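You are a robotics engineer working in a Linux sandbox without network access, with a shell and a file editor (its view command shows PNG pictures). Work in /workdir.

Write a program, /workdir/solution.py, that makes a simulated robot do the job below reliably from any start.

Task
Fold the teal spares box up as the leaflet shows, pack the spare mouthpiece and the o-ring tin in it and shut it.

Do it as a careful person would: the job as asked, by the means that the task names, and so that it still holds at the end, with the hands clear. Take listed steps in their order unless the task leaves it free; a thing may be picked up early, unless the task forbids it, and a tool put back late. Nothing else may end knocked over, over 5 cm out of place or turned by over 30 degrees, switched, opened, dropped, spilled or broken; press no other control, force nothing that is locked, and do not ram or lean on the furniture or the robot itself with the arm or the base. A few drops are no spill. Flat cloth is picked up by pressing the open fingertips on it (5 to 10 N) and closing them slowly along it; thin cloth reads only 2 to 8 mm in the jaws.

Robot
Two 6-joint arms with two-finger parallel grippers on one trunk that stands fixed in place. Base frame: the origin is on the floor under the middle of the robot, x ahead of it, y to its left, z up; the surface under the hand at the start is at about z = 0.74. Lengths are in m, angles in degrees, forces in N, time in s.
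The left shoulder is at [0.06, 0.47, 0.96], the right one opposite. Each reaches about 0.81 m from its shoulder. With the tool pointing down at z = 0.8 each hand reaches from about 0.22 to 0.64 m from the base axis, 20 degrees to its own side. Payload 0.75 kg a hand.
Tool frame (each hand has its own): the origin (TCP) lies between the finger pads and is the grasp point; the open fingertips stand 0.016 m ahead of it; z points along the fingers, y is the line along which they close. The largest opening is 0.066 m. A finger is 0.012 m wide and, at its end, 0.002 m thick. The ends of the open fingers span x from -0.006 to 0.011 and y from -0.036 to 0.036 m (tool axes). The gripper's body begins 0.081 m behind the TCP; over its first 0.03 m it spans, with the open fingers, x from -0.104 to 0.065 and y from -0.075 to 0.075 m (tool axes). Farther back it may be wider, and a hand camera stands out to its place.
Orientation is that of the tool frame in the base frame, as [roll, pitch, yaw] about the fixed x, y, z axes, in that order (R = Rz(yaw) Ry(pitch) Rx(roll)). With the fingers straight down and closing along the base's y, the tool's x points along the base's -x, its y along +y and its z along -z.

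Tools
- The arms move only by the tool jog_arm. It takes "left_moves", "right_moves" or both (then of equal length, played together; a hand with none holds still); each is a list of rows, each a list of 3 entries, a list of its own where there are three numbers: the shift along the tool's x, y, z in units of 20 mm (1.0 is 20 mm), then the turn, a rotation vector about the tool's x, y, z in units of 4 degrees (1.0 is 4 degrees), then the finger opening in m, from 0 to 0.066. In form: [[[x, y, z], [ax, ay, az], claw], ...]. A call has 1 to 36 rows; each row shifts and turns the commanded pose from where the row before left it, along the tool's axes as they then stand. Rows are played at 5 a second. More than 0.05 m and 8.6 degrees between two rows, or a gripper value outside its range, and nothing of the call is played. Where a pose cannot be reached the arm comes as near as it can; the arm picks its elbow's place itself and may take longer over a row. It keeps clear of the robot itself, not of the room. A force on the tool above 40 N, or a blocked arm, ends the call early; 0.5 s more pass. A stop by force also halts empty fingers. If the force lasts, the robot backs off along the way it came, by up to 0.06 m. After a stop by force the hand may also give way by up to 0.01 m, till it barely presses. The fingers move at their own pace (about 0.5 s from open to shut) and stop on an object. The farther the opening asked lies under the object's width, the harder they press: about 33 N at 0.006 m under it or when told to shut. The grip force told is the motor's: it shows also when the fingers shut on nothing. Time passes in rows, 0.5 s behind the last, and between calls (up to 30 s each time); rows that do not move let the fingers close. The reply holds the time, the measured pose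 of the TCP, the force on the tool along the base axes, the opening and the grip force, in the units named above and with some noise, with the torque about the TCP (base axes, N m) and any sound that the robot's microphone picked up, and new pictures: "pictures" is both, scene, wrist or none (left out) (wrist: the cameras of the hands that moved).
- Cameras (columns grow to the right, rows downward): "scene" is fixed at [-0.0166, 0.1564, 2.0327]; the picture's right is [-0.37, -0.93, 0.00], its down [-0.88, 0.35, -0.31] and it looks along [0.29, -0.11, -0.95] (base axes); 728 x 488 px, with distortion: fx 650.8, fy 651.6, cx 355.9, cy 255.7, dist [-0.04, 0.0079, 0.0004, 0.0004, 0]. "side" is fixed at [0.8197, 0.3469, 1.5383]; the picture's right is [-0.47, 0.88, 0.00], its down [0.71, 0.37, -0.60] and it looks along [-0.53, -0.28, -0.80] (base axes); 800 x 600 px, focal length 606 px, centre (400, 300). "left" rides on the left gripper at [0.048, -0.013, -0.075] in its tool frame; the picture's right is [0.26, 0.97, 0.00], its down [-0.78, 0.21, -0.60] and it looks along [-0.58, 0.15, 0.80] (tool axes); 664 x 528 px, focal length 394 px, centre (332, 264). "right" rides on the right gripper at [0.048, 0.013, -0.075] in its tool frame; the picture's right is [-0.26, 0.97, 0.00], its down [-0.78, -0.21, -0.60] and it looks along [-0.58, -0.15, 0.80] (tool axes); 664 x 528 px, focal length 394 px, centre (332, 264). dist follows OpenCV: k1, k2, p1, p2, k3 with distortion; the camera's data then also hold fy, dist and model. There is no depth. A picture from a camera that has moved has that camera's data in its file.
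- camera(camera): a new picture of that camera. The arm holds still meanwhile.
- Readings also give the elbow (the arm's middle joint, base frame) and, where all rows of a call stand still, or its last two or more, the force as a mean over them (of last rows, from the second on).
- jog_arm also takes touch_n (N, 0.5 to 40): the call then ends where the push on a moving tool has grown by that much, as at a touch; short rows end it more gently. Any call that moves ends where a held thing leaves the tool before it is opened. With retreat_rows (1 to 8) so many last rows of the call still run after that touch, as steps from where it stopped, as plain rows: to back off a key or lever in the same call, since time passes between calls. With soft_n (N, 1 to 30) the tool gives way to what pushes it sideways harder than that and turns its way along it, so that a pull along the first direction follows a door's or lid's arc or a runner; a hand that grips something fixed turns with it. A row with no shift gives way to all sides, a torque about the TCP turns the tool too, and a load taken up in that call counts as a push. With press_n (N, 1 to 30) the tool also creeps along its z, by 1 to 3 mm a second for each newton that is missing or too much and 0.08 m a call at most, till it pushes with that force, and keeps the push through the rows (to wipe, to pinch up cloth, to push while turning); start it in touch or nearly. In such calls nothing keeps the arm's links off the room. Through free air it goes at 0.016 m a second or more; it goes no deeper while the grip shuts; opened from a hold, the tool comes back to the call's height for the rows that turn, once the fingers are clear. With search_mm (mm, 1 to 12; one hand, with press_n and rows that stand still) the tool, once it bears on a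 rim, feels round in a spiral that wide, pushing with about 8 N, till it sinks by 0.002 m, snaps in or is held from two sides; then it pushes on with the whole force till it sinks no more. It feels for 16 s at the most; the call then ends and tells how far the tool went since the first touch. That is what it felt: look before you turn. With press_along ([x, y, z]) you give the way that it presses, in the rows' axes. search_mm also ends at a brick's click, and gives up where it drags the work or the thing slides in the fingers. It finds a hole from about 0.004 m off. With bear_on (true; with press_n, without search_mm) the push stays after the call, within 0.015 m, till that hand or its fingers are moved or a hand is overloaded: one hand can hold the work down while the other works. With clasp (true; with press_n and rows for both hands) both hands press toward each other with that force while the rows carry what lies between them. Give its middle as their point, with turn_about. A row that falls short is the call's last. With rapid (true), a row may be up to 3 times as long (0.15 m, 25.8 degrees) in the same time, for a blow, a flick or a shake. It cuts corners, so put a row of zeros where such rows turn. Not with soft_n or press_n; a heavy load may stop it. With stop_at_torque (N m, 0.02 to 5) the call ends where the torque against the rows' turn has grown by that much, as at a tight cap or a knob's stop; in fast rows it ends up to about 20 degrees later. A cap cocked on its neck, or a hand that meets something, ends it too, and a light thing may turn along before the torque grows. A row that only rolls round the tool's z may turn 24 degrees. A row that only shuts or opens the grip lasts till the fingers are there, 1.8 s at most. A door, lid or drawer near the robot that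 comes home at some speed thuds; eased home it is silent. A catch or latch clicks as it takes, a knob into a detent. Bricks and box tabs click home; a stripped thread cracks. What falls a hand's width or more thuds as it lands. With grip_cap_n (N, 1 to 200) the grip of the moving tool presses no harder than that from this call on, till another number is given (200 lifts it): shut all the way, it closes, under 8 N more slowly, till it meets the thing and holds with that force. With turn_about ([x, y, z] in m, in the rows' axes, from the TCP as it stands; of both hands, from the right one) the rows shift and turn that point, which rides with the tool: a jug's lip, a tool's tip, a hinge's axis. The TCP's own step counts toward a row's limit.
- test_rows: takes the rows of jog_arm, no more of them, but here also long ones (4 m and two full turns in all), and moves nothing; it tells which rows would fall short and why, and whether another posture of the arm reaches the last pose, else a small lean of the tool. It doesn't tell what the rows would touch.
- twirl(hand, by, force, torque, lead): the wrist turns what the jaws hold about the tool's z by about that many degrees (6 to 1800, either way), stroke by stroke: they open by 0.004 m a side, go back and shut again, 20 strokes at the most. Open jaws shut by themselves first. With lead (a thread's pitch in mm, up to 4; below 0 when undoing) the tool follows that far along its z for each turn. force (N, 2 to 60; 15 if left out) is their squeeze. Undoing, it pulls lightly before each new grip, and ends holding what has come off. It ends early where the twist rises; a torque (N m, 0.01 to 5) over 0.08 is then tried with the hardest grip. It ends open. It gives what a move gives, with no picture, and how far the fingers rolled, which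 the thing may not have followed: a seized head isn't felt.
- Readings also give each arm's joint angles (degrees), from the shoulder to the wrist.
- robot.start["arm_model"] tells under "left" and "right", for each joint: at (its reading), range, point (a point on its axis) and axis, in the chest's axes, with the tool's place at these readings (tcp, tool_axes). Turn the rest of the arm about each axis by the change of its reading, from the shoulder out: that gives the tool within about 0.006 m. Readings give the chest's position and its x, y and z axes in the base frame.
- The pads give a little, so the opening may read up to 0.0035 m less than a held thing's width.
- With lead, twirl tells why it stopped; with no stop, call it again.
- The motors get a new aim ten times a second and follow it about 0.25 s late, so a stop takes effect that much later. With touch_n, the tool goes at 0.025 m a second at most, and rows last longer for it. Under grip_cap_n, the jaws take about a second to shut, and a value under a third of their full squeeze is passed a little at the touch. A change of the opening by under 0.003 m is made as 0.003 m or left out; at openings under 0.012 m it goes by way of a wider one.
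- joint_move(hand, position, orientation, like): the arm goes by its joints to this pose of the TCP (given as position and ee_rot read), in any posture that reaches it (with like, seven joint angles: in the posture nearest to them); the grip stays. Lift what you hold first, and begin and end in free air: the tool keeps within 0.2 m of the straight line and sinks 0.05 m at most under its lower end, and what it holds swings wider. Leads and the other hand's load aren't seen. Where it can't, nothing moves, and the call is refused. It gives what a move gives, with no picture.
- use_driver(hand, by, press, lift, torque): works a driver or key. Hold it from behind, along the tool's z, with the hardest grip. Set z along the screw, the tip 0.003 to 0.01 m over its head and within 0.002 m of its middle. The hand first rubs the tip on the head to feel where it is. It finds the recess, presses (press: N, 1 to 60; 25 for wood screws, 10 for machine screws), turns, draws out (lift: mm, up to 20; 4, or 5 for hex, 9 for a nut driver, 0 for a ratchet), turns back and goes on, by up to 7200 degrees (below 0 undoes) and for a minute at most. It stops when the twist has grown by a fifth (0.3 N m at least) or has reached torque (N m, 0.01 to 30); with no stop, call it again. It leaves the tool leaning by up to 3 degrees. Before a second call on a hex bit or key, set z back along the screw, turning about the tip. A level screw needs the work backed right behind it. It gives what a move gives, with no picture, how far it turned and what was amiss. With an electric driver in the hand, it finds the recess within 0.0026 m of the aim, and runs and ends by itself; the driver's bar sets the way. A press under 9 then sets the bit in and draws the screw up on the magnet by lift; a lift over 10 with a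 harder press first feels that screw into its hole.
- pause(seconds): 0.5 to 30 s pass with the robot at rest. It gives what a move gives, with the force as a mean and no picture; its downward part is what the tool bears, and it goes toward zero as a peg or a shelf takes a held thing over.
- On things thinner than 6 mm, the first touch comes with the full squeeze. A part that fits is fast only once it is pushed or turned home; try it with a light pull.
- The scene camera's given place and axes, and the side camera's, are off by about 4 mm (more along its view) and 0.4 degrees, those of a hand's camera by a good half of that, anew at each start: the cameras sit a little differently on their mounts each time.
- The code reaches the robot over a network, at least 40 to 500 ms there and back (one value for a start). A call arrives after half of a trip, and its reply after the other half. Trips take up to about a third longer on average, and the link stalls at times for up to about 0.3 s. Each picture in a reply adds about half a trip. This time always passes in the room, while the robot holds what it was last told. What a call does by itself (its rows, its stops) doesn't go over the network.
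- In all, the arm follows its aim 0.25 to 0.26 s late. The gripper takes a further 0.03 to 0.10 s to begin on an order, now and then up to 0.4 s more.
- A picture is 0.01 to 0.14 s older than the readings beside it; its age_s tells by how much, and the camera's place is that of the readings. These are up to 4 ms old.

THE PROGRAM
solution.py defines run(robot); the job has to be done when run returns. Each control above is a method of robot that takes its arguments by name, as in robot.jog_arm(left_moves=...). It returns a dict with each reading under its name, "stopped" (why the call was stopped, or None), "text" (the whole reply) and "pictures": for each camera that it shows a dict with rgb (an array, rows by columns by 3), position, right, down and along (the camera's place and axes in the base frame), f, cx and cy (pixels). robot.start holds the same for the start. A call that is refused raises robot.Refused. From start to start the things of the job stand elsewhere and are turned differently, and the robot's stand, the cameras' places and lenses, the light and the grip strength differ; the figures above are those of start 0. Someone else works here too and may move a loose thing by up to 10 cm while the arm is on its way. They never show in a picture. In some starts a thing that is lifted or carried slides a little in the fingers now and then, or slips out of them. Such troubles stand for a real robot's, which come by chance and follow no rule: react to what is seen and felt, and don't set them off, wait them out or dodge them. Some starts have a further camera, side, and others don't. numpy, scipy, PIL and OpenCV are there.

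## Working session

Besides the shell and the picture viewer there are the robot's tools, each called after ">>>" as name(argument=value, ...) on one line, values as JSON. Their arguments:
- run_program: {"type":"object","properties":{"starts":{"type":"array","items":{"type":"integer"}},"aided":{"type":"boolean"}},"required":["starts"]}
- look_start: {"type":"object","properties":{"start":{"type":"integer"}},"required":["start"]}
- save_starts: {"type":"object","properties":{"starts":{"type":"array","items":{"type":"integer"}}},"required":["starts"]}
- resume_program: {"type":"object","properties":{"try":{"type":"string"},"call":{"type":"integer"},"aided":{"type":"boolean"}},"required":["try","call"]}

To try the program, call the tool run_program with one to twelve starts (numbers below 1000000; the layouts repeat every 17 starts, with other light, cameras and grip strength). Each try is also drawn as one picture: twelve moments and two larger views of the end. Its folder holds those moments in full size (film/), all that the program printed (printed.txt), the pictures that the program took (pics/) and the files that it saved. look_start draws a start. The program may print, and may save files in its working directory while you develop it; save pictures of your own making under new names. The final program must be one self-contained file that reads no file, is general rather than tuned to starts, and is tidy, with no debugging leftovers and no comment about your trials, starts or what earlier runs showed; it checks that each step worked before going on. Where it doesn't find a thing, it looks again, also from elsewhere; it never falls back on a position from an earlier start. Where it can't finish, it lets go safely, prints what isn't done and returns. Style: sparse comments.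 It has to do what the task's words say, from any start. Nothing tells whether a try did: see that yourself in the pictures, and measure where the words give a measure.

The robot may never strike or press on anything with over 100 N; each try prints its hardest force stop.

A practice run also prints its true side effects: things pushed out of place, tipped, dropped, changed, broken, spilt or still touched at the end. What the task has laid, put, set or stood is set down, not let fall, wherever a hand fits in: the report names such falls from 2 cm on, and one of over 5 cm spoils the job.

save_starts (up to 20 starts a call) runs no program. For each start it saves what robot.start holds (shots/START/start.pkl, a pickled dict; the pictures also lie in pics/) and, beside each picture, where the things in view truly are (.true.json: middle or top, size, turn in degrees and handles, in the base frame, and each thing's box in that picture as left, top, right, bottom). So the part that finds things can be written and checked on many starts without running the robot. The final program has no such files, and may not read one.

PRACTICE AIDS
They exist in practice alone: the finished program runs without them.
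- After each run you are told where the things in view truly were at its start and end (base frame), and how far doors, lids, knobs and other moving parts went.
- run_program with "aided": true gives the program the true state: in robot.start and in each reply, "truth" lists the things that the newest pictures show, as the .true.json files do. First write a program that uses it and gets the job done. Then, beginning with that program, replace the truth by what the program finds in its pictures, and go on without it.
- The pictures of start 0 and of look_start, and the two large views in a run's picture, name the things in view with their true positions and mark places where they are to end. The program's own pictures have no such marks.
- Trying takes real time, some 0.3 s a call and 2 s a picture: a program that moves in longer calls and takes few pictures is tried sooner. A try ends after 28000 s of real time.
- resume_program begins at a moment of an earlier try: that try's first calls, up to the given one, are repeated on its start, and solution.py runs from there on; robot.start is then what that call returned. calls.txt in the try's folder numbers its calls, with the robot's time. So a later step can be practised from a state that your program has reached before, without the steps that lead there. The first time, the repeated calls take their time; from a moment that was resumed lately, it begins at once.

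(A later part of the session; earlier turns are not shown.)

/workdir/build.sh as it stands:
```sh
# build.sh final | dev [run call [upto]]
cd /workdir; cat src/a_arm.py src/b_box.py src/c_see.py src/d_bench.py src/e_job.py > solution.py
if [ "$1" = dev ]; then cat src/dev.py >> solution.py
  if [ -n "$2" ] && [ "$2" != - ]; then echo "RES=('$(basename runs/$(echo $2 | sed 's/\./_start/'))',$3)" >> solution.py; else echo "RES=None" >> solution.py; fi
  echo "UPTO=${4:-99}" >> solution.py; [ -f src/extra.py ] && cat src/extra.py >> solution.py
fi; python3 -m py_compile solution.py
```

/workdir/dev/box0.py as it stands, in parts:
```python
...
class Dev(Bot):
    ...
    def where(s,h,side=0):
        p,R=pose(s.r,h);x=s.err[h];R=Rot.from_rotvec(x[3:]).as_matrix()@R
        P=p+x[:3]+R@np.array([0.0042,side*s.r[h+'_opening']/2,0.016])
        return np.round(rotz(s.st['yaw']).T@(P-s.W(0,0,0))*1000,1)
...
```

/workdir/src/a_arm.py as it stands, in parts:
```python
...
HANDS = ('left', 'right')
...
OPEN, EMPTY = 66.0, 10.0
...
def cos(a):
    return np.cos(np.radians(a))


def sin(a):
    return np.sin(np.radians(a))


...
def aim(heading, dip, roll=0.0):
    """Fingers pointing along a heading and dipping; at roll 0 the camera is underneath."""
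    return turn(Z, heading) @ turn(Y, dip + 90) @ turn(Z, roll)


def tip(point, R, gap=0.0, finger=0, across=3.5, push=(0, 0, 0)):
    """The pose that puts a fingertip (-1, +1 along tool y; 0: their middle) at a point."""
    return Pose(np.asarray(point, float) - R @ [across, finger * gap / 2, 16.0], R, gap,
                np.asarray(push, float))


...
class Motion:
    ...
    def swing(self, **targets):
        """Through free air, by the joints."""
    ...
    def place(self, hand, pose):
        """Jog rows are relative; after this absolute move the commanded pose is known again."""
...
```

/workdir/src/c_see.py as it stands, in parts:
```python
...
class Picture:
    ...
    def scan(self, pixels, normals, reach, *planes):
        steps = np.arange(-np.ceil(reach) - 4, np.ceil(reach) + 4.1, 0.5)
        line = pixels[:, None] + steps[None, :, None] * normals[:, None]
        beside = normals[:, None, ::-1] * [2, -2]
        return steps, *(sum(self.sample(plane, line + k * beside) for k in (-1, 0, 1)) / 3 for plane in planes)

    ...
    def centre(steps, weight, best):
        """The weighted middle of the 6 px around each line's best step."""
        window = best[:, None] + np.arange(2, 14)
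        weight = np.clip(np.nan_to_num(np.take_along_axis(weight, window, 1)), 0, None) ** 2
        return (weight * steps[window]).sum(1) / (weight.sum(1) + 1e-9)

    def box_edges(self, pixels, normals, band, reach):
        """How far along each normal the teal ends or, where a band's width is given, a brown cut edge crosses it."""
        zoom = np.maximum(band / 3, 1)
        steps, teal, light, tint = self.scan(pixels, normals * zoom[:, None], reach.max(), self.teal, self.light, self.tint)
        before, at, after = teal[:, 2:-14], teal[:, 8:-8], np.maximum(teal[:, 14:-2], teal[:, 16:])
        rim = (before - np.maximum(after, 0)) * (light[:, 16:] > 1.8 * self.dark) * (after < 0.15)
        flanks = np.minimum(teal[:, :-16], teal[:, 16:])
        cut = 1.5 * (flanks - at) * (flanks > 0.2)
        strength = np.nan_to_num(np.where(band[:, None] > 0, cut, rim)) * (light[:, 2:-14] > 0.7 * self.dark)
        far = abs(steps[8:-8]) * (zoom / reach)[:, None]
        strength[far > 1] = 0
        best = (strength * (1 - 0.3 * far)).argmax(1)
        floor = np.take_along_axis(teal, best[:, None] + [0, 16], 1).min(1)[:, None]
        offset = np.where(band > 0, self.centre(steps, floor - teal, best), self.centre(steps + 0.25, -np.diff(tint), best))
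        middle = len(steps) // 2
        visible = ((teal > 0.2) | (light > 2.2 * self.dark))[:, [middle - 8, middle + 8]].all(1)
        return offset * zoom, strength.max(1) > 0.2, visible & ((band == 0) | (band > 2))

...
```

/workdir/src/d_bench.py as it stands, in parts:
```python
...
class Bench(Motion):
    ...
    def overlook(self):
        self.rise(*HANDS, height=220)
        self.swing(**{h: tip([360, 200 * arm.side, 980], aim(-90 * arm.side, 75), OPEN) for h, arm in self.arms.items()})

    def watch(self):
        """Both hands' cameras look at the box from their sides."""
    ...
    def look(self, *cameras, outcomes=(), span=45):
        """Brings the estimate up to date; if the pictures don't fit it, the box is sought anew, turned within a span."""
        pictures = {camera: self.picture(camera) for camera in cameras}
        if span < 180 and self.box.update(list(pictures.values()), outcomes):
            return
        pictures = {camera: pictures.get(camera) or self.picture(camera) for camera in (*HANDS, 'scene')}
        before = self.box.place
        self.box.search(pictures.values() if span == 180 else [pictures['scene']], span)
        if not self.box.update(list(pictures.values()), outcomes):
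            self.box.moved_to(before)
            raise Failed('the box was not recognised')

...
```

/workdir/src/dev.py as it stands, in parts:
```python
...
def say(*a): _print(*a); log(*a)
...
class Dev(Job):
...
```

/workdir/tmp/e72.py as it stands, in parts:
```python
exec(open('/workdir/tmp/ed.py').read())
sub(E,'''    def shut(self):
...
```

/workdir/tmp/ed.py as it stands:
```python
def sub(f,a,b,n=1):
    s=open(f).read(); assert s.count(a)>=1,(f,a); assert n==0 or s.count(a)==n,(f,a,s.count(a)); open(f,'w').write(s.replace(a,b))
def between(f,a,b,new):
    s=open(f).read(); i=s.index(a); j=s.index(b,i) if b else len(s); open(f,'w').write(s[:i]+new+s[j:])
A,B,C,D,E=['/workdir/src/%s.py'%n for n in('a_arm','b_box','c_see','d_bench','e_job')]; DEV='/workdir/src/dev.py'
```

```bash
cd /workdir && cat > tmp/e73.py <<'EOF'
exec(open('/workdir/tmp/ed.py').read())
sub(C,'''        steps, teal, light, tint = self.scan(pixels, normals * zoom[:, None], reach.max(), self.teal, self.light, self.tint)
''','''        steps, teal, light, tint = self.scan(pixels, normals * zoom[:, None], reach.max(),
                                             self.teal, self.light, self.tint)
''')
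sub(C,'''        offset = np.where(band > 0, self.centre(steps, floor - teal, best), self.centre(steps + 0.25, -np.diff(tint), best))
''','''        offset = np.where(band > 0, self.centre(steps, floor - teal, best),
                          self.centre(steps + 0.25, -np.diff(tint), best))
''')
sub(D,'''        self.swing(**{h: tip([360, 200 * arm.side, 980], aim(-90 * arm.side, 75), OPEN) for h, arm in self.arms.items()})
''','''        self.swing(**{h: tip([360, 200 * arm.side, 980], aim(-90 * arm.side, 75), OPEN)
                      for h, arm in self.arms.items()})
''')
sub(D,'"""Brings the estimate up to date; if the pictures don\'t fit it, the box is sought anew, turned within a span."""',
 '"""Updates the estimate; if the pictures don\'t fit, all cameras seek the box anew, turned within the span."""')
EOF
python3 tmp/e73.py; awk 'length>120{print FILENAME": "FNR": "length}' src/[a-e]_*.py
cat > src/extra.py <<'EOF'
_check=Dev.check
def check(s,*c):
    _check(s,*c)
    if sys._getframe(1).f_code.co_name=='stage' and not hasattr(s,'shoved'):
        s.shoved=True; rng=np.random.default_rng(int(abs(s.box.place[0])*1e4))
        if rng.random()<0.4:
            a=rng.uniform(-100,100); d=rng.uniform(50,100)*np.array([cos(a),sin(a),0])
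            say('TEST blank found off by',d); _go=s.move; first=[4]
            def move(*a,**k):
                if first[0]:
                    first[0]-=1
                    k={h:(w._replace(p=w.p+d) if isinstance(w,Pose) else [p._replace(p=p.p+d*(1 if first[0]>1 else 1+(i+1)/len(w)*0.7 if first[0] else 0.7)) for i,p in enumerate(w)]) if h in HANDS else w for h,w in k.items()}
                return _go(*a,**k)
            s.move=move
Dev.check=check
EOF
rm src/extra.py; sh build.sh dev; python3 dev/dry2.py 5 2>&1 | tail -2
```

```text
   shut.go 502  {'lbox': 2}
   shut.watch 504  {'lfbox': 1}
```

>>> run_program(starts=[31,33,34,36,38,40,42,47,49,54,58,59], aided=true)

```text
start 31: the program ran to its end; ended at 997 s after 510 calls; force stops 0; side effects: none; picture: runs/073_start31/film.png
truly, at the start (base frame, m): teal spares box middle [0.396, -0.089, 0.741], turned 9.0 degrees; spare mouthpiece middle [0.394, 0.241, 0.749], turned 2.0 degrees; teal spares box inside top [0.396, -0.088, 0.742], turned 9.0 degrees; o-ring tin middle [0.451, -0.318, 0.748], turned -84.0 degrees; teal spares box inner wall middle [0.417, -0.232, 0.741], turned to -0.0 degrees (shut 90.0, open 0.0); teal spares box wall top middle [0.413, -0.204, 0.741], turned to -0.0 degrees (shut 90.0, open 0.0); teal spares box front wall middle [0.409, -0.175, 0.741], turned to -0.0 degrees (shut 90.0, open 0.0); teal spares box right front ear middle [0.515, -0.158, 0.741], turned to -0.0 degrees (shut 90.0, open 0.0); teal spares box left front ear middle [0.302, -0.191, 0.741], turned to -0.0 degrees (shut 90.0, open 0.0); blue hose middle [0.552, -0.455, 0.744]; teal spares box left lid wing middle [0.274, 0.067, 0.741], turned to 0.0 degrees (shut 90.0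, open 0.0); teal spares box lid middle [0.37, 0.079, 0.741], turned to -0.0 degrees (shut 90.0, open 0.0); teal spares box left back ear middle [0.276, -0.02, 0.741], turned to 0.0 degrees (shut 90.0, open 0.0); teal spares box lid flap middle [0.359, 0.157, 0.741], turned to -0.0 degrees (shut 90.0, open 0.0); teal spares box right side middle [0.503, -0.073, 0.741], turned to -0.0 degrees (shut 90.0, open 0.0); blue hose plug middle [0.657, -0.423, 0.747], turned -90.0 degrees
truly, at the end (base frame, m): teal spares box middle [0.348, -0.023, 0.741], turned -3.0 degrees; spare mouthpiece middle [0.328, -0.007, 0.751], turned 91.0 degrees; teal spares box inside top [0.348, -0.022, 0.742], turned -3.0 degrees; o-ring tin middle [0.39, -0.022, 0.75], turned -88.0 degrees; teal spares box wall top middle [0.345, -0.08, 0.795], turned to 91.2 degrees (shut 90.0, open 0.0); teal spares box front wall middle [0.345, -0.083, 0.768], turned to 89.5 degrees (shut 90.0, open 0.0); teal spares box lid flap middle [0.345, -0.074, 0.771], turned to 87.3 degrees (shut 90.0, open 0.0); teal spares box inner wall middle [0.345, -0.077, 0.768], turned to 88.0 degrees (shut 90.0, open 0.0); teal spares box right front ear middle [0.396, -0.083, 0.768], turned to 89.6 degrees (shut 90.0, open 0.0); teal spares box left front ear middle [0.293, -0.077, 0.768], turned to 89.6 degrees (shut 90.0, open 0.0); teal spares box lid middle [0.348, -0.017, 0.795], turned to 92.6 degrees (shut 90.0, open 0.0); teal spares box right lid wing middle [0.425, -0.024, 0.775], turned to 90.2 degrees (shut 90.0, open 0.0); teal spares box left lid wing middle [0.271, -0.016, 0.775], turned to 90.3 degrees (shut 90.0, open 0.0); teal spares box right side middle [0.429, -0.027, 0.768], turned to 90.1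 degrees (shut 90.0, open 0.0); teal spares box left side middle [0.267, -0.019, 0.768], turned to 90.2 degrees (shut 90.0, open 0.0); teal spares box back wall middle [0.351, 0.038, 0.768], turned to 87.8 degrees (shut 90.0, open 0.0)
truly, parts that move: teal spares box inner wall turns from 90 (shut) to 0 (open) degrees: -0 at the start, -0 to 107.6 on the way, 88 at the end; teal spares box wall top turns from 90 (shut) to 0 (open) degrees: -0 at the start, -0.8 to 101.5 on the way, 91.2 at the end; teal spares box front wall turns from 90 (shut) to 0 (open) degrees: -0 at the start, -1.6 to 90.5 on the way, 89.5 at the end; teal spares box right front ear turns from 90 (shut) to 0 (open) degrees: -0 at the start, -22.4 to 150.5 on the way, 89.6 at the end; teal spares box left front ear turns from 90 (shut) to 0 (open) degrees: -0 at the start, -27.8 to 150.3 on the way, 89.6 at the end; teal spares box left lid wing turns from 90 (shut) to 0 (open) degrees: 0 at the start, 0 to 152.3 on the way, 90.3 at the end; teal spares box lid turns from 90 (shut) to 0 (open) degrees: -0 at the start, -0.4 to 93 on the way, 92.6 at the end; teal spares box left back ear turns from 90 (shut) to 0 (open) degrees: 0 at the start, -27.7 to 150.1 on the way, 89.5 at the end
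pack the mouthpiece: the mouthpiece was missed
The box is folded, packed and shut.
retries: ['slide the blank into reach x2', 'latch the front wall x2', 'pack the mouthpiece x2'] calls 510 pics 133 real 2086s cpu 90s 11:27:18

start 33: the program ran to its end; ended at 1117 s after 541 calls; force stops 1, the hardest at 40 N; side effects: none; picture: runs/073_start33/film.png
truly, at the start (base frame, m): teal spares box middle [0.336, -0.025, 0.741], turned -3.0 degrees; spare mouthpiece middle [0.355, 0.301, 0.749], turned 17.0 degrees; teal spares box inside top [0.336, -0.023, 0.742], turned -3.0 degrees; o-ring tin middle [0.282, -0.252, 0.748], turned -129.0 degrees; teal spares box inner wall middle [0.329, -0.17, 0.741], turned to -0.0 degrees (shut 90.0, open 0.0); teal spares box wall top middle [0.33, -0.141, 0.741], turned to -0.0 degrees (shut 90.0, open 0.0); teal spares box front wall middle [0.332, -0.111, 0.741], turned to -0.0 degrees (shut 90.0, open 0.0); teal spares box lid middle [0.345, 0.145, 0.741], turned to -0.0 degrees (shut 90.0, open 0.0); teal spares box right front ear middle [0.439, -0.117, 0.741], turned to -0.0 degrees (shut 90.0, open 0.0); teal spares box back wall middle [0.341, 0.062, 0.741], turned to -0.0 degrees (shut 90.0, open 0.0); teal spares box left lid wing middle [0.248, 0.153, 0.741], turned to 0.0 degrees (shut 90.0, open 0.0); teal spares box lid flap middle [0.349, 0.224, 0.741], turned to -0.0 degrees (shut 90.0, open 0.0); teal spares box left back ear middle [0.233, 0.067, 0.741], turned to 0.0 degrees (shut 90.0, open 0.0); teal spares box right lid wing middle [0.442, 0.143, 0.741], turned to 0.0 degrees (shut 90.0, open 0.0); teal spares box right back ear middle [0.448, 0.056, 0.741], turned to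 0.0 degrees (shut 90.0, open 0.0); teal spares box left front ear middle [0.224, -0.105, 0.741], turned to -0.0 degrees (shut 90.0, open 0.0)
truly, at the end (base frame, m): teal spares box middle [0.345, -0.009, 0.741], turned -2.0 degrees; spare mouthpiece middle [0.316, -0.005, 0.751], turned 90.0 degrees; teal spares box inside top [0.345, -0.008, 0.742], turned -2.0 degrees; o-ring tin middle [0.379, -0.008, 0.75], turned -129.0 degrees; teal spares box wall top middle [0.343, -0.067, 0.795], turned to 92.4 degrees (shut 90.0, open 0.0); teal spares box front wall middle [0.343, -0.069, 0.768], turned to 89.5 degrees (shut 90.0, open 0.0); teal spares box inner wall middle [0.343, -0.064, 0.768], turned to 86.8 degrees (shut 90.0, open 0.0); teal spares box lid flap middle [0.343, -0.06, 0.77], turned to 86.6 degrees (shut 90.0, open 0.0); teal spares box right front ear middle [0.395, -0.068, 0.768], turned to 89.6 degrees (shut 90.0, open 0.0); teal spares box left front ear middle [0.291, -0.065, 0.768], turned to 89.6 degrees (shut 90.0, open 0.0); teal spares box lid middle [0.345, -0.004, 0.794], turned to 93.3 degrees (shut 90.0, open 0.0); teal spares box right lid wing middle [0.423, -0.009, 0.774], turned to 88.8 degrees (shut 90.0, open 0.0); teal spares box left lid wing middle [0.267, -0.004, 0.774], turned to 89.9 degrees (shut 90.0, open 0.0); teal spares box right side middle [0.426, -0.012, 0.768], turned to 90.2 degrees (shut 90.0, open 0.0); teal spares box left side middle [0.264, -0.007, 0.768], turned to 90.1 degrees (shut 90.0, open 0.0); teal spares box back wall middle [0.347, 0.051, 0.768], turned to 87.8 degrees (shut 90.0, open 0.0)
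truly, parts that move: teal spares box inner wall turns from 90 (shut) to 0 (open) degrees: -0 at the start, -0 to 100.3 on the way, 86.8 at the end; teal spares box wall top turns from 90 (shut) to 0 (open) degrees: -0 at the start, -0.7 to 101.7 on the way, 92.4 at the end; teal spares box front wall turns from 90 (shut) to 0 (open) degrees: -0 at the start, -0.8 to 90.5 on the way, 89.5 at the end; teal spares box lid turns from 90 (shut) to 0 (open) degrees: -0 at the start, -0.4 to 93.3 on the way, 93.3 at the end; teal spares box right front ear turns from 90 (shut) to 0 (open) degrees: -0 at the start, -27.7 to 148.2 on the way, 89.6 at the end; teal spares box back wall turns from 90 (shut) to 0 (open) degrees: -0 at the start, -1.8 to 90.5 on the way, 87.8 at the end; teal spares box left lid wing turns from 90 (shut) to 0 (open) degrees: 0 at the start, 0 to 152.6 on the way, 89.9 at the end; teal spares box lid flap turns from 90 (shut) to 0 (open) degrees: -0 at the start, -13.9 to 116.5 on the way, 86.6 at the end
fold an ear: stopped in row 1 (right hand): the force on the tool passed its limit at 40 N (the readings are from after the stop); the commanded pose is now the measured one
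The box is folded, packed and shut.
retries: ['slide the blank into reach x2', 'fold a side wall x2', 'fold an ear x2', 'latch the front wall x2'] calls 541 pics 139 real 2159s cpu 61s 11:27:17

start 34: the program ran to its end; ended at 1170 s after 550 calls; force stops 0; side effects: none; picture: runs/073_start34/film.png
truly, at the start (base frame, m): teal spares box middle [0.359, -0.031, 0.741], turned -12.0 degrees; spare mouthpiece middle [0.379, 0.291, 0.749], turned 10.0 degrees; teal spares box inside top [0.359, -0.029, 0.742], turned -12.0 degrees; o-ring tin middle [0.393, -0.251, 0.748], turned -88.0 degrees; teal spares box left front ear middle [0.235, -0.092, 0.741], turned to -0.0 degrees (shut 90.0, open 0.0); teal spares box left lid wing middle [0.301, 0.159, 0.741], turned to 0.0 degrees (shut 90.0, open 0.0); teal spares box left back ear middle [0.272, 0.076, 0.741], turned to 0.0 degrees (shut 90.0, open 0.0); teal spares box front wall middle [0.341, -0.115, 0.741], turned to -0.0 degrees (shut 90.0, open 0.0); teal spares box wall top middle [0.334, -0.144, 0.741], turned to -0.0 degrees (shut 90.0, open 0.0); teal spares box inner wall middle [0.328, -0.172, 0.741], turned to -0.0 degrees (shut 90.0, open 0.0); teal spares box left side middle [0.254, -0.007, 0.741], turned to -0.0 degrees (shut 90.0, open 0.0); teal spares box lid middle [0.395, 0.135, 0.741], turned to -0.0 degrees (shut 90.0, open 0.0); teal spares box back wall middle [0.378, 0.054, 0.741], turned to -0.0 degrees (shut 90.0, open 0.0); teal spares box lid flap middle [0.412, 0.212, 0.741], turned to -0.0 degrees (shut 90.0, open 0.0); teal spares box right front ear middle [0.446, -0.138, 0.741], turned to -0.0 degrees (shut 90.0, open 0.0); teal spares box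 right side middle [0.465, -0.054, 0.741], turned to -0.0 degrees (shut 90.0, open 0.0)
truly, at the end (base frame, m): teal spares box middle [0.36, -0.013, 0.741], turned -2.0 degrees; spare mouthpiece middle [0.332, -0.007, 0.751], turned 90.0 degrees; teal spares box inside top [0.36, -0.012, 0.742], turned -2.0 degrees; o-ring tin middle [0.395, -0.013, 0.75], turned -90.0 degrees; teal spares box wall top middle [0.358, -0.071, 0.795], turned to 91.1 degrees (shut 90.0, open 0.0); teal spares box front wall middle [0.358, -0.073, 0.768], turned to 89.5 degrees (shut 90.0, open 0.0); teal spares box lid flap middle [0.358, -0.065, 0.772], turned to 87.4 degrees (shut 90.0, open 0.0); teal spares box inner wall middle [0.358, -0.068, 0.768], turned to 88.2 degrees (shut 90.0, open 0.0); teal spares box right front ear middle [0.41, -0.073, 0.768], turned to 89.6 degrees (shut 90.0, open 0.0); teal spares box left front ear middle [0.307, -0.069, 0.768], turned to 89.6 degrees (shut 90.0, open 0.0); teal spares box lid middle [0.36, -0.008, 0.795], turned to 92.5 degrees (shut 90.0, open 0.0); teal spares box right lid wing middle [0.438, -0.014, 0.775], turned to 89.4 degrees (shut 90.0, open 0.0); teal spares box left lid wing middle [0.283, -0.008, 0.775], turned to 90.2 degrees (shut 90.0, open 0.0); teal spares box right side middle [0.441, -0.016, 0.768], turned to 89.5 degrees (shut 90.0, open 0.0); teal spares box left side middle [0.279, -0.01, 0.768], turned to 90.2 degrees (shut 90.0, open 0.0); teal spares box back wall middle [0.363, 0.047, 0.768], turned to 87.8 degrees (shut 90.0, open 0.0)
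truly, parts that move: teal spares box left front ear turns from 90 (shut) to 0 (open) degrees: -0 at the start, -28.8 to 150.2 on the way, 89.6 at the end; teal spares box left lid wing turns from 90 (shut) to 0 (open) degrees: 0 at the start, 0 to 152.6 on the way, 90.2 at the end; teal spares box left back ear turns from 90 (shut) to 0 (open) degrees: 0 at the start, -28.7 to 149.9 on the way, 89.5 at the end; teal spares box front wall turns from 90 (shut) to 0 (open) degrees: -0 at the start, -1 to 90.5 on the way, 89.5 at the end; teal spares box wall top turns from 90 (shut) to 0 (open) degrees: -0 at the start, -0.9 to 101.8 on the way, 91.1 at the end; teal spares box inner wall turns from 90 (shut) to 0 (open) degrees: -0 at the start, -0.9 to 105.8 on the way, 88.2 at the end; teal spares box left side turns from 90 (shut) to 0 (open) degrees: -0 at the start, -0 to 150.4 on the way, 90.2 at the end; teal spares box lid turns from 90 (shut) to 0 (open) degrees: -0 at the start, -0.5 to 92.7 on the way, 92.5 at the end
The box is folded, packed and shut.
retries: ['slide the blank into reach x2', 'fold a side wall x2', 'slide the blank into reach x3', 'lift the front wall x2', 'latch the front wall x2'] calls 550 pics 144 real 2284s cpu 70s 11:26:14

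start 36: the program ran to its end; ended at 955 s after 477 calls; force stops 0; side effects: none; picture: runs/073_start36/film.png
truly, at the start (base frame, m): teal spares box middle [0.277, 0.1, 0.741], turned -23.0 degrees; spare mouthpiece middle [0.32, 0.405, 0.749], turned 0.0 degrees; teal spares box inside top [0.277, 0.101, 0.742], turned -23.0 degrees; o-ring tin middle [0.325, -0.131, 0.748], turned -89.0 degrees; teal spares box front wall middle [0.243, 0.02, 0.741], turned to -0.0 degrees (shut 90.0, open 0.0); teal spares box wall top middle [0.232, -0.007, 0.741], turned to -0.0 degrees (shut 90.0, open 0.0); teal spares box right front ear middle [0.343, -0.021, 0.741], turned to -0.0 degrees (shut 90.0, open 0.0); teal spares box inner wall middle [0.221, -0.034, 0.741], turned to -0.0 degrees (shut 90.0, open 0.0); teal spares box right side middle [0.377, 0.059, 0.741], turned to -0.0 degrees (shut 90.0, open 0.0); teal spares box left front ear middle [0.144, 0.062, 0.741], turned to -0.0 degrees (shut 90.0, open 0.0); teal spares box left side middle [0.177, 0.142, 0.741], turned to -0.0 degrees (shut 90.0, open 0.0); teal spares box back wall middle [0.31, 0.18, 0.741], turned to -0.0 degrees (shut 90.0, open 0.0); teal spares box right back ear middle [0.409, 0.138, 0.741], turned to 0.0 degrees (shut 90.0, open 0.0); teal spares box lid flap middle [0.373, 0.33, 0.741], turned to -0.0 degrees (shut 90.0, open 0.0); teal spares box lid middle [0.342, 0.257, 0.741], turned to -0.0 degrees (shut 90.0, open 0.0); teal spares box left lid wing middle [0.254, 0.297, 0.741], turned to 0.0 degrees (shut 90.0, open 0.0)
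truly, at the end (base frame, m): teal spares box middle [0.351, -0.013, 0.741], turned -1.0 degrees; spare mouthpiece middle [0.323, -0.01, 0.751], turned 89.0 degrees; teal spares box inside top [0.351, -0.012, 0.742], turned -1.0 degrees; o-ring tin middle [0.385, -0.011, 0.75], turned -90.0 degrees; teal spares box wall top middle [0.35, -0.071, 0.795], turned to 90.7 degrees (shut 90.0, open 0.0); teal spares box front wall middle [0.35, -0.073, 0.768], turned to 89.5 degrees (shut 90.0, open 0.0); teal spares box lid flap middle [0.35, -0.065, 0.771], turned to 87.3 degrees (shut 90.0, open 0.0); teal spares box inner wall middle [0.35, -0.068, 0.768], turned to 88.5 degrees (shut 90.0, open 0.0); teal spares box right front ear middle [0.402, -0.072, 0.768], turned to 89.6 degrees (shut 90.0, open 0.0); teal spares box left front ear middle [0.298, -0.07, 0.768], turned to 89.6 degrees (shut 90.0, open 0.0); teal spares box lid middle [0.351, -0.008, 0.795], turned to 92.6 degrees (shut 90.0, open 0.0); teal spares box right lid wing middle [0.429, -0.012, 0.775], turned to 90.1 degrees (shut 90.0, open 0.0); teal spares box left lid wing middle [0.274, -0.009, 0.775], turned to 90.4 degrees (shut 90.0, open 0.0); teal spares box right side middle [0.432, -0.015, 0.768], turned to 90.0 degrees (shut 90.0, open 0.0); teal spares box left side middle [0.27, -0.012, 0.768], turned to 90.1 degrees (shut 90.0, open 0.0); blue hose middle [0.452, -0.305, 0.744]
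truly, parts that move: teal spares box front wall turns from 90 (shut) to 0 (open) degrees: -0 at the start, -1.9 to 90.4 on the way, 89.5 at the end; teal spares box wall top turns from 90 (shut) to 0 (open) degrees: -0 at the start, -0.8 to 101.8 on the way, 90.7 at the end; teal spares box right front ear turns from 90 (shut) to 0 (open) degrees: -0 at the start, -23.4 to 149.7 on the way, 89.6 at the end; teal spares box inner wall turns from 90 (shut) to 0 (open) degrees: -0 at the start, -0 to 108.3 on the way, 88.5 at the end; teal spares box right side turns from 90 (shut) to 0 (open) degrees: -0 at the start, -0 to 147.6 on the way, 90 at the end; teal spares box left front ear turns from 90 (shut) to 0 (open) degrees: -0 at the start, -31.8 to 149.8 on the way, 89.6 at the end; teal spares box left side turns from 90 (shut) to 0 (open) degrees: -0 at the start, -0 to 151 on the way, 90.1 at the end; teal spares box back wall turns from 90 (shut) to 0 (open) degrees: -0 at the start, -0.6 to 90.5 on the way, 87.8 at the end
The box is folded, packed and shut.
retries: ['latch the front wall x2', 'raise the back wall x2'] calls 477 pics 123 real 2024s cpu 59s 11:26:47

start 38: the program ran to its end; ended at 1018 s after 471 calls; force stops 0; side effects: none; picture: runs/073_start38/film.png
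truly, at the start (base frame, m): teal spares box middle [0.404, 0.055, 0.741], turned -15.0 degrees; spare mouthpiece middle [0.45, 0.399, 0.749], turned -6.0 degrees; teal spares box inside top [0.405, 0.057, 0.742], turned -15.0 degrees; o-ring tin middle [0.459, -0.164, 0.748], turned -66.0 degrees; teal spares box left lid wing middle [0.355, 0.247, 0.741], turned to 0.0 degrees (shut 90.0, open 0.0); teal spares box lid middle [0.448, 0.219, 0.741], turned to -0.0 degrees (shut 90.0, open 0.0); teal spares box lid flap middle [0.468, 0.295, 0.741], turned to -0.0 degrees (shut 90.0, open 0.0); teal spares box left front ear middle [0.278, 0.0, 0.741], turned to -0.0 degrees (shut 90.0, open 0.0); teal spares box left back ear middle [0.322, 0.166, 0.741], turned to 0.0 degrees (shut 90.0, open 0.0); teal spares box wall top middle [0.374, -0.057, 0.741], turned to -0.0 degrees (shut 90.0, open 0.0); teal spares box front wall middle [0.382, -0.028, 0.741], turned to -0.0 degrees (shut 90.0, open 0.0); teal spares box inner wall middle [0.367, -0.085, 0.741], turned to -0.0 degrees (shut 90.0, open 0.0); teal spares box back wall middle [0.427, 0.139, 0.741], turned to -0.0 degrees (shut 90.0, open 0.0); teal spares box left side middle [0.3, 0.083, 0.741], turned to -0.0 degrees (shut 90.0, open 0.0); teal spares box right lid wing middle [0.543, 0.197, 0.741], turned to 0.0 degrees (shut 90.0, open 0.0); teal spares box right front ear middle [0.486, -0.056, 0.741], turned to -0.0 degrees (shut 90.0, open 0.0)
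truly, at the end (base frame, m): teal spares box middle [0.348, -0.006, 0.741], turned -1.0 degrees; spare mouthpiece middle [0.318, -0.001, 0.751], turned 92.0 degrees; teal spares box inside top [0.348, -0.005, 0.742], turned -1.0 degrees; o-ring tin middle [0.378, -0.003, 0.75], turned -67.0 degrees; teal spares box wall top middle [0.347, -0.064, 0.795], turned to 92.2 degrees (shut 90.0, open 0.0); teal spares box front wall middle [0.347, -0.066, 0.768], turned to 89.5 degrees (shut 90.0, open 0.0); teal spares box inner wall middle [0.347, -0.061, 0.768], turned to 87.0 degrees (shut 90.0, open 0.0); teal spares box lid flap middle [0.347, -0.058, 0.769], turned to 86.3 degrees (shut 90.0, open 0.0); teal spares box right front ear middle [0.399, -0.064, 0.768], turned to 89.6 degrees (shut 90.0, open 0.0); teal spares box left front ear middle [0.295, -0.063, 0.768], turned to 89.6 degrees (shut 90.0, open 0.0); teal spares box lid middle [0.348, -0.001, 0.794], turned to 93.6 degrees (shut 90.0, open 0.0); teal spares box right lid wing middle [0.425, -0.004, 0.773], turned to 90.2 degrees (shut 90.0, open 0.0); teal spares box left lid wing middle [0.27, -0.003, 0.773], turned to 89.7 degrees (shut 90.0, open 0.0); teal spares box right side middle [0.429, -0.007, 0.768], turned to 89.5 degrees (shut 90.0, open 0.0); teal spares box left side middle [0.267, -0.006, 0.768], turned to 90.0 degrees (shut 90.0, open 0.0); teal spares box back wall middle [0.348, 0.054, 0.768], turned to 87.8 degrees (shut 90.0, open 0.0)
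truly, parts that move: teal spares box left lid wing turns from 90 (shut) to 0 (open) degrees: 0 at the start, 0 to 151.8 on the way, 89.7 at the end; teal spares box lid turns from 90 (shut) to 0 (open) degrees: -0 at the start, -0.4 to 93.6 on the way, 93.6 at the end; teal spares box lid flap turns from 90 (shut) to 0 (open) degrees: -0 at the start, -13.2 to 118.8 on the way, 86.3 at the end; teal spares box left front ear turns from 90 (shut) to 0 (open) degrees: -0 at the start, -39.6 to 149.5 on the way, 89.6 at the end; teal spares box left back ear turns from 90 (shut) to 0 (open) degrees: 0 at the start, -39.5 to 150.3 on the way, 89.5 at the end; teal spares box wall top turns from 90 (shut) to 0 (open) degrees: -0 at the start, -0.8 to 101.8 on the way, 92.2 at the end; teal spares box front wall turns from 90 (shut) to 0 (open) degrees: -0 at the start, -0.4 to 90.5 on the way, 89.5 at the end; teal spares box inner wall turns from 90 (shut) to 0 (open) degrees: -0 at the start, -0 to 106.6 on the way, 87 at the end
The box is folded, packed and shut.
retries: ['slide the blank into reach x2', 'latch the front wall x2'] calls 471 pics 124 real 2109s cpu 66s 11:26:14

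start 40: the program ran to its end; ended at 964 s after 496 calls; force stops 0; side effects: none; picture: runs/073_start40/film.png
truly, at the start (base frame, m): teal spares box middle [0.371, -0.112, 0.741], turned 0.0 degrees; spare mouthpiece middle [0.346, 0.234, 0.749], turned -3.0 degrees; teal spares box inside top [0.371, -0.111, 0.742], turned 0.0 degrees; o-ring tin middle [0.37, -0.315, 0.748], turned -90.0 degrees; blue hose middle [0.502, -0.455, 0.744]; teal spares box inner wall middle [0.37, -0.257, 0.741], turned to -0.0 degrees (shut 90.0, open 0.0); blue hose plug middle [0.607, -0.423, 0.747], turned -90.0 degrees; teal spares box right front ear middle [0.478, -0.2, 0.741], turned to -0.0 degrees (shut 90.0, open 0.0); teal spares box wall top middle [0.37, -0.228, 0.741], turned to -0.0 degrees (shut 90.0, open 0.0); teal spares box lid middle [0.372, 0.057, 0.741], turned to -0.0 degrees (shut 90.0, open 0.0); teal spares box front wall middle [0.371, -0.199, 0.741], turned to -0.0 degrees (shut 90.0, open 0.0); teal spares box lid flap middle [0.373, 0.136, 0.741], turned to -0.0 degrees (shut 90.0, open 0.0); teal spares box left lid wing middle [0.275, 0.061, 0.741], turned to 0.0 degrees (shut 90.0, open 0.0); blue hose plug middle [0.607, -0.487, 0.747], turned -90.0 degrees; teal spares box back wall middle [0.372, -0.026, 0.741], turned to -0.0 degrees (shut 90.0, open 0.0); teal spares box right lid wing middle [0.47, 0.06, 0.741], turned to 0.0 degrees (shut 90.0, open 0.0)
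truly, at the end (base frame, m): teal spares box middle [0.351, -0.007, 0.741], turned -2.0 degrees; spare mouthpiece middle [0.322, -0.003, 0.751], turned 89.0 degrees; teal spares box inside top [0.351, -0.006, 0.742], turned -2.0 degrees; o-ring tin middle [0.387, -0.007, 0.75], turned -92.0 degrees; teal spares box wall top middle [0.349, -0.065, 0.795], turned to 91.3 degrees (shut 90.0, open 0.0); teal spares box front wall middle [0.349, -0.067, 0.768], turned to 89.5 degrees (shut 90.0, open 0.0); teal spares box lid flap middle [0.35, -0.058, 0.771], turned to 87.2 degrees (shut 90.0, open 0.0); teal spares box inner wall middle [0.349, -0.062, 0.768], turned to 87.9 degrees (shut 90.0, open 0.0); teal spares box left front ear middle [0.298, -0.063, 0.768], turned to 89.6 degrees (shut 90.0, open 0.0); teal spares box lid middle [0.351, -0.001, 0.794], turned to 92.7 degrees (shut 90.0, open 0.0); teal spares box right lid wing middle [0.429, -0.007, 0.774], turned to 90.1 degrees (shut 90.0, open 0.0); teal spares box right side middle [0.432, -0.01, 0.768], turned to 90.0 degrees (shut 90.0, open 0.0); teal spares box left lid wing middle [0.274, -0.002, 0.774], turned to 90.2 degrees (shut 90.0, open 0.0); teal spares box left side middle [0.27, -0.004, 0.768], turned to 89.8 degrees (shut 90.0, open 0.0); teal spares box back wall middle [0.353, 0.054, 0.768], turned to 87.8 degrees (shut 90.0, open 0.0); teal spares box left back ear middle [0.301, 0.052, 0.768], turned to 89.5 degrees (shut 90.0, open 0.0)
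truly, parts that move: teal spares box inner wall turns from 90 (shut) to 0 (open) degrees: -0 at the start, -0 to 107.5 on the way, 87.9 at the end; teal spares box right front ear turns from 90 (shut) to 0 (open) degrees: -0 at the start, -21.7 to 148.1 on the way, 89.6 at the end; teal spares box wall top turns from 90 (shut) to 0 (open) degrees: -0 at the start, -0.7 to 101.9 on the way, 91.3 at the end; teal spares box lid turns from 90 (shut) to 0 (open) degrees: -0 at the start, -0.4 to 93 on the way, 92.7 at the end; teal spares box front wall turns from 90 (shut) to 0 (open) degrees: -0 at the start, -3.6 to 90.5 on the way, 89.5 at the end; teal spares box lid flap turns from 90 (shut) to 0 (open) degrees: -0 at the start, -12.8 to 131.3 on the way, 87.2 at the end; teal spares box left lid wing turns from 90 (shut) to 0 (open) degrees: 0 at the start, 0 to 152.4 on the way, 90.2 at the end; teal spares box back wall turns from 90 (shut) to 0 (open) degrees: -0 at the start, -1.1 to 90.5 on the way, 87.8 at the end
The box is folded, packed and shut.
retries: ['slide the blank into reach x4', 'latch the front wall x2'] calls 496 pics 132 real 2029s cpu 76s 11:27:14

start 42: the program ran to its end; ended at 481 s after 276 calls; force stops 0; side effects: none; picture: runs/073_start42/film.png
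truly, at the start (base frame, m): teal spares box middle [0.478, -0.002, 0.741], turned -10.0 degrees; spare mouthpiece middle [0.455, 0.326, 0.749], turned 5.0 degrees; teal spares box inside top [0.478, 0.0, 0.742], turned -10.0 degrees; o-ring tin middle [0.46, -0.217, 0.748], turned -93.0 degrees; teal spares box left lid wing middle [0.412, 0.185, 0.741], turned to 0.0 degrees (shut 90.0, open 0.0); teal spares box left back ear middle [0.387, 0.102, 0.741], turned to 0.0 degrees (shut 90.0, open 0.0); teal spares box lid middle [0.507, 0.166, 0.741], turned to -0.0 degrees (shut 90.0, open 0.0); teal spares box lid flap middle [0.521, 0.243, 0.741], turned to -0.0 degrees (shut 90.0, open 0.0); teal spares box back wall middle [0.493, 0.084, 0.741], turned to -0.0 degrees (shut 90.0, open 0.0); teal spares box left side middle [0.371, 0.017, 0.741], turned to -0.0 degrees (shut 90.0, open 0.0); teal spares box right lid wing middle [0.604, 0.152, 0.741], turned to 0.0 degrees (shut 90.0, open 0.0); teal spares box left front ear middle [0.357, -0.068, 0.741], turned to -0.0 degrees (shut 90.0, open 0.0); teal spares box right back ear middle [0.599, 0.065, 0.741], turned to 0.0 degrees (shut 90.0, open 0.0); teal spares box inner wall middle [0.453, -0.145, 0.741], turned to -0.0 degrees (shut 90.0, open 0.0); teal spares box wall top middle [0.458, -0.116, 0.741], turned to -0.0 degrees (shut 90.0, open 0.0); teal spares box front wall middle [0.463, -0.087, 0.741], turned to -0.0 degrees (shut 90.0, open 0.0)
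truly, at the end (base frame, m): teal spares box middle [0.381, -0.011, 0.741], turned 21.0 degrees; spare mouthpiece middle [0.455, 0.326, 0.749], turned 5.0 degrees; teal spares box inside top [0.381, -0.01, 0.742], turned 21.0 degrees; o-ring tin middle [0.329, -0.279, 0.748], turned -107.0 degrees; teal spares box inner wall middle [0.434, -0.147, 0.741], turned to -0.0 degrees (shut 90.0, open 0.0); teal spares box lid middle [0.32, 0.147, 0.741], turned to -0.0 degrees (shut 90.0, open 0.0); teal spares box wall top middle [0.423, -0.12, 0.741], turned to 0.3 degrees (shut 90.0, open 0.0); teal spares box right front ear middle [0.493, -0.061, 0.768], turned to -7.9 degrees (shut 90.0, open 0.0); teal spares box right back ear middle [0.431, 0.1, 0.768], turned to -7.8 degrees (shut 90.0, open 0.0); teal spares box front wall middle [0.413, -0.092, 0.741], turned to 0.0 degrees (shut 90.0, open 0.0); teal spares box back wall middle [0.35, 0.069, 0.741], turned to 0.0 degrees (shut 90.0, open 0.0); teal spares box lid flap middle [0.292, 0.22, 0.741], turned to 0.0 degrees (shut 90.0, open 0.0); teal spares box right lid wing middle [0.41, 0.185, 0.741], turned to 0.1 degrees (shut 90.0, open 0.0); teal spares box left lid wing middle [0.228, 0.115, 0.741], turned to 0.1 degrees (shut 90.0, open 0.0); teal spares box left front ear middle [0.312, -0.131, 0.741], turned to 0.2 degrees (shut 90.0, open 0.0); teal spares box left back ear middle [0.25, 0.03, 0.741], turned to 0.2 degrees (shut 90.0, open 0.0)
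truly, parts that move: teal spares box left lid wing turns from 90 (shut) to 0 (open) degrees: 0 at the start, 0 to 0.1 on the way, 0.1 at the end; teal spares box left back ear turns from 90 (shut) to 0 (open) degrees: 0 at the start, 0 to 0.2 on the way, 0.2 at the end; teal spares box lid turns from 90 (shut) to 0 (open) degrees: -0 at the start, -0.2 to 0.1 on the way, -0 at the end; teal spares box lid flap turns from 90 (shut) to 0 (open) degrees: -0 at the start, -0 to -0 on the way, 0 at the end; teal spares box back wall turns from 90 (shut) to 0 (open) degrees: -0 at the start, -0 to 0.2 on the way, 0 at the end; teal spares box left side turns from 90 (shut) to 0 (open) degrees: -0 at the start, -0 to 0.3 on the way, 0.3 at the end; teal spares box right lid wing turns from 90 (shut) to 0 (open) degrees: 0 at the start, 0 to 0.1 on the way, 0.1 at the end; teal spares box left front ear turns from 90 (shut) to 0 (open) degrees: -0 at the start, -0 to 0.2 on the way, 0.2 at the end
lift a side wall: the box was not recognised
lift a side wall: the box was not recognised
lift a side wall: the box was not recognised
lift a side wall: the box was not recognised
lift a side wall: the box was not recognised
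lift a side wall: the box was not recognised
lift a side wall: the box was not recognised
lift a side wall: the box was not recognised
Stopped: could not lift a side wall. Not done: fold the side walls; fold the ears; latch the front wall; fold the back wall, wings and flap; pack the mouthpiece; pack the tin; shut the lid.
retries: ['lift a side wall x8'] calls 276 pics 90 real 862s cpu 60s 11:27:26

start 47: the program ran to its end; ended at 945 s after 488 calls; force stops 0; side effects: none; picture: runs/073_start47/film.png
truly, at the start (base frame, m): teal spares box middle [0.41, -0.109, 0.741], turned 21.0 degrees; spare mouthpiece middle [0.427, 0.206, 0.749], turned 29.0 degrees; teal spares box inside top [0.41, -0.108, 0.742], turned 21.0 degrees; o-ring tin middle [0.426, -0.336, 0.748], turned -95.0 degrees; teal spares box left front ear middle [0.34, -0.228, 0.741], turned to -0.0 degrees (shut 90.0, open 0.0); teal spares box left side middle [0.309, -0.147, 0.741], turned to -0.0 degrees (shut 90.0, open 0.0); teal spares box wall top middle [0.451, -0.218, 0.741], turned to -0.0 degrees (shut 90.0, open 0.0); teal spares box front wall middle [0.441, -0.19, 0.741], turned to -0.0 degrees (shut 90.0, open 0.0); teal spares box inner wall middle [0.461, -0.245, 0.741], turned to -0.0 degrees (shut 90.0, open 0.0); teal spares box lid flap middle [0.323, 0.124, 0.741], turned to -0.0 degrees (shut 90.0, open 0.0); teal spares box lid middle [0.351, 0.05, 0.741], turned to -0.0 degrees (shut 90.0, open 0.0); teal spares box right lid wing middle [0.441, 0.087, 0.741], turned to 0.0 degrees (shut 90.0, open 0.0); teal spares box left lid wing middle [0.258, 0.018, 0.741], turned to 0.0 degrees (shut 90.0, open 0.0); teal spares box back wall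 middle [0.38, -0.028, 0.741], turned to -0.0 degrees (shut 90.0, open 0.0); teal spares box left back ear middle [0.279, -0.066, 0.741], turned to 0.0 degrees (shut 90.0, open 0.0); teal spares box right back ear middle [0.481, 0.009, 0.741], turned to 0.0 degrees (shut 90.0, open 0.0)
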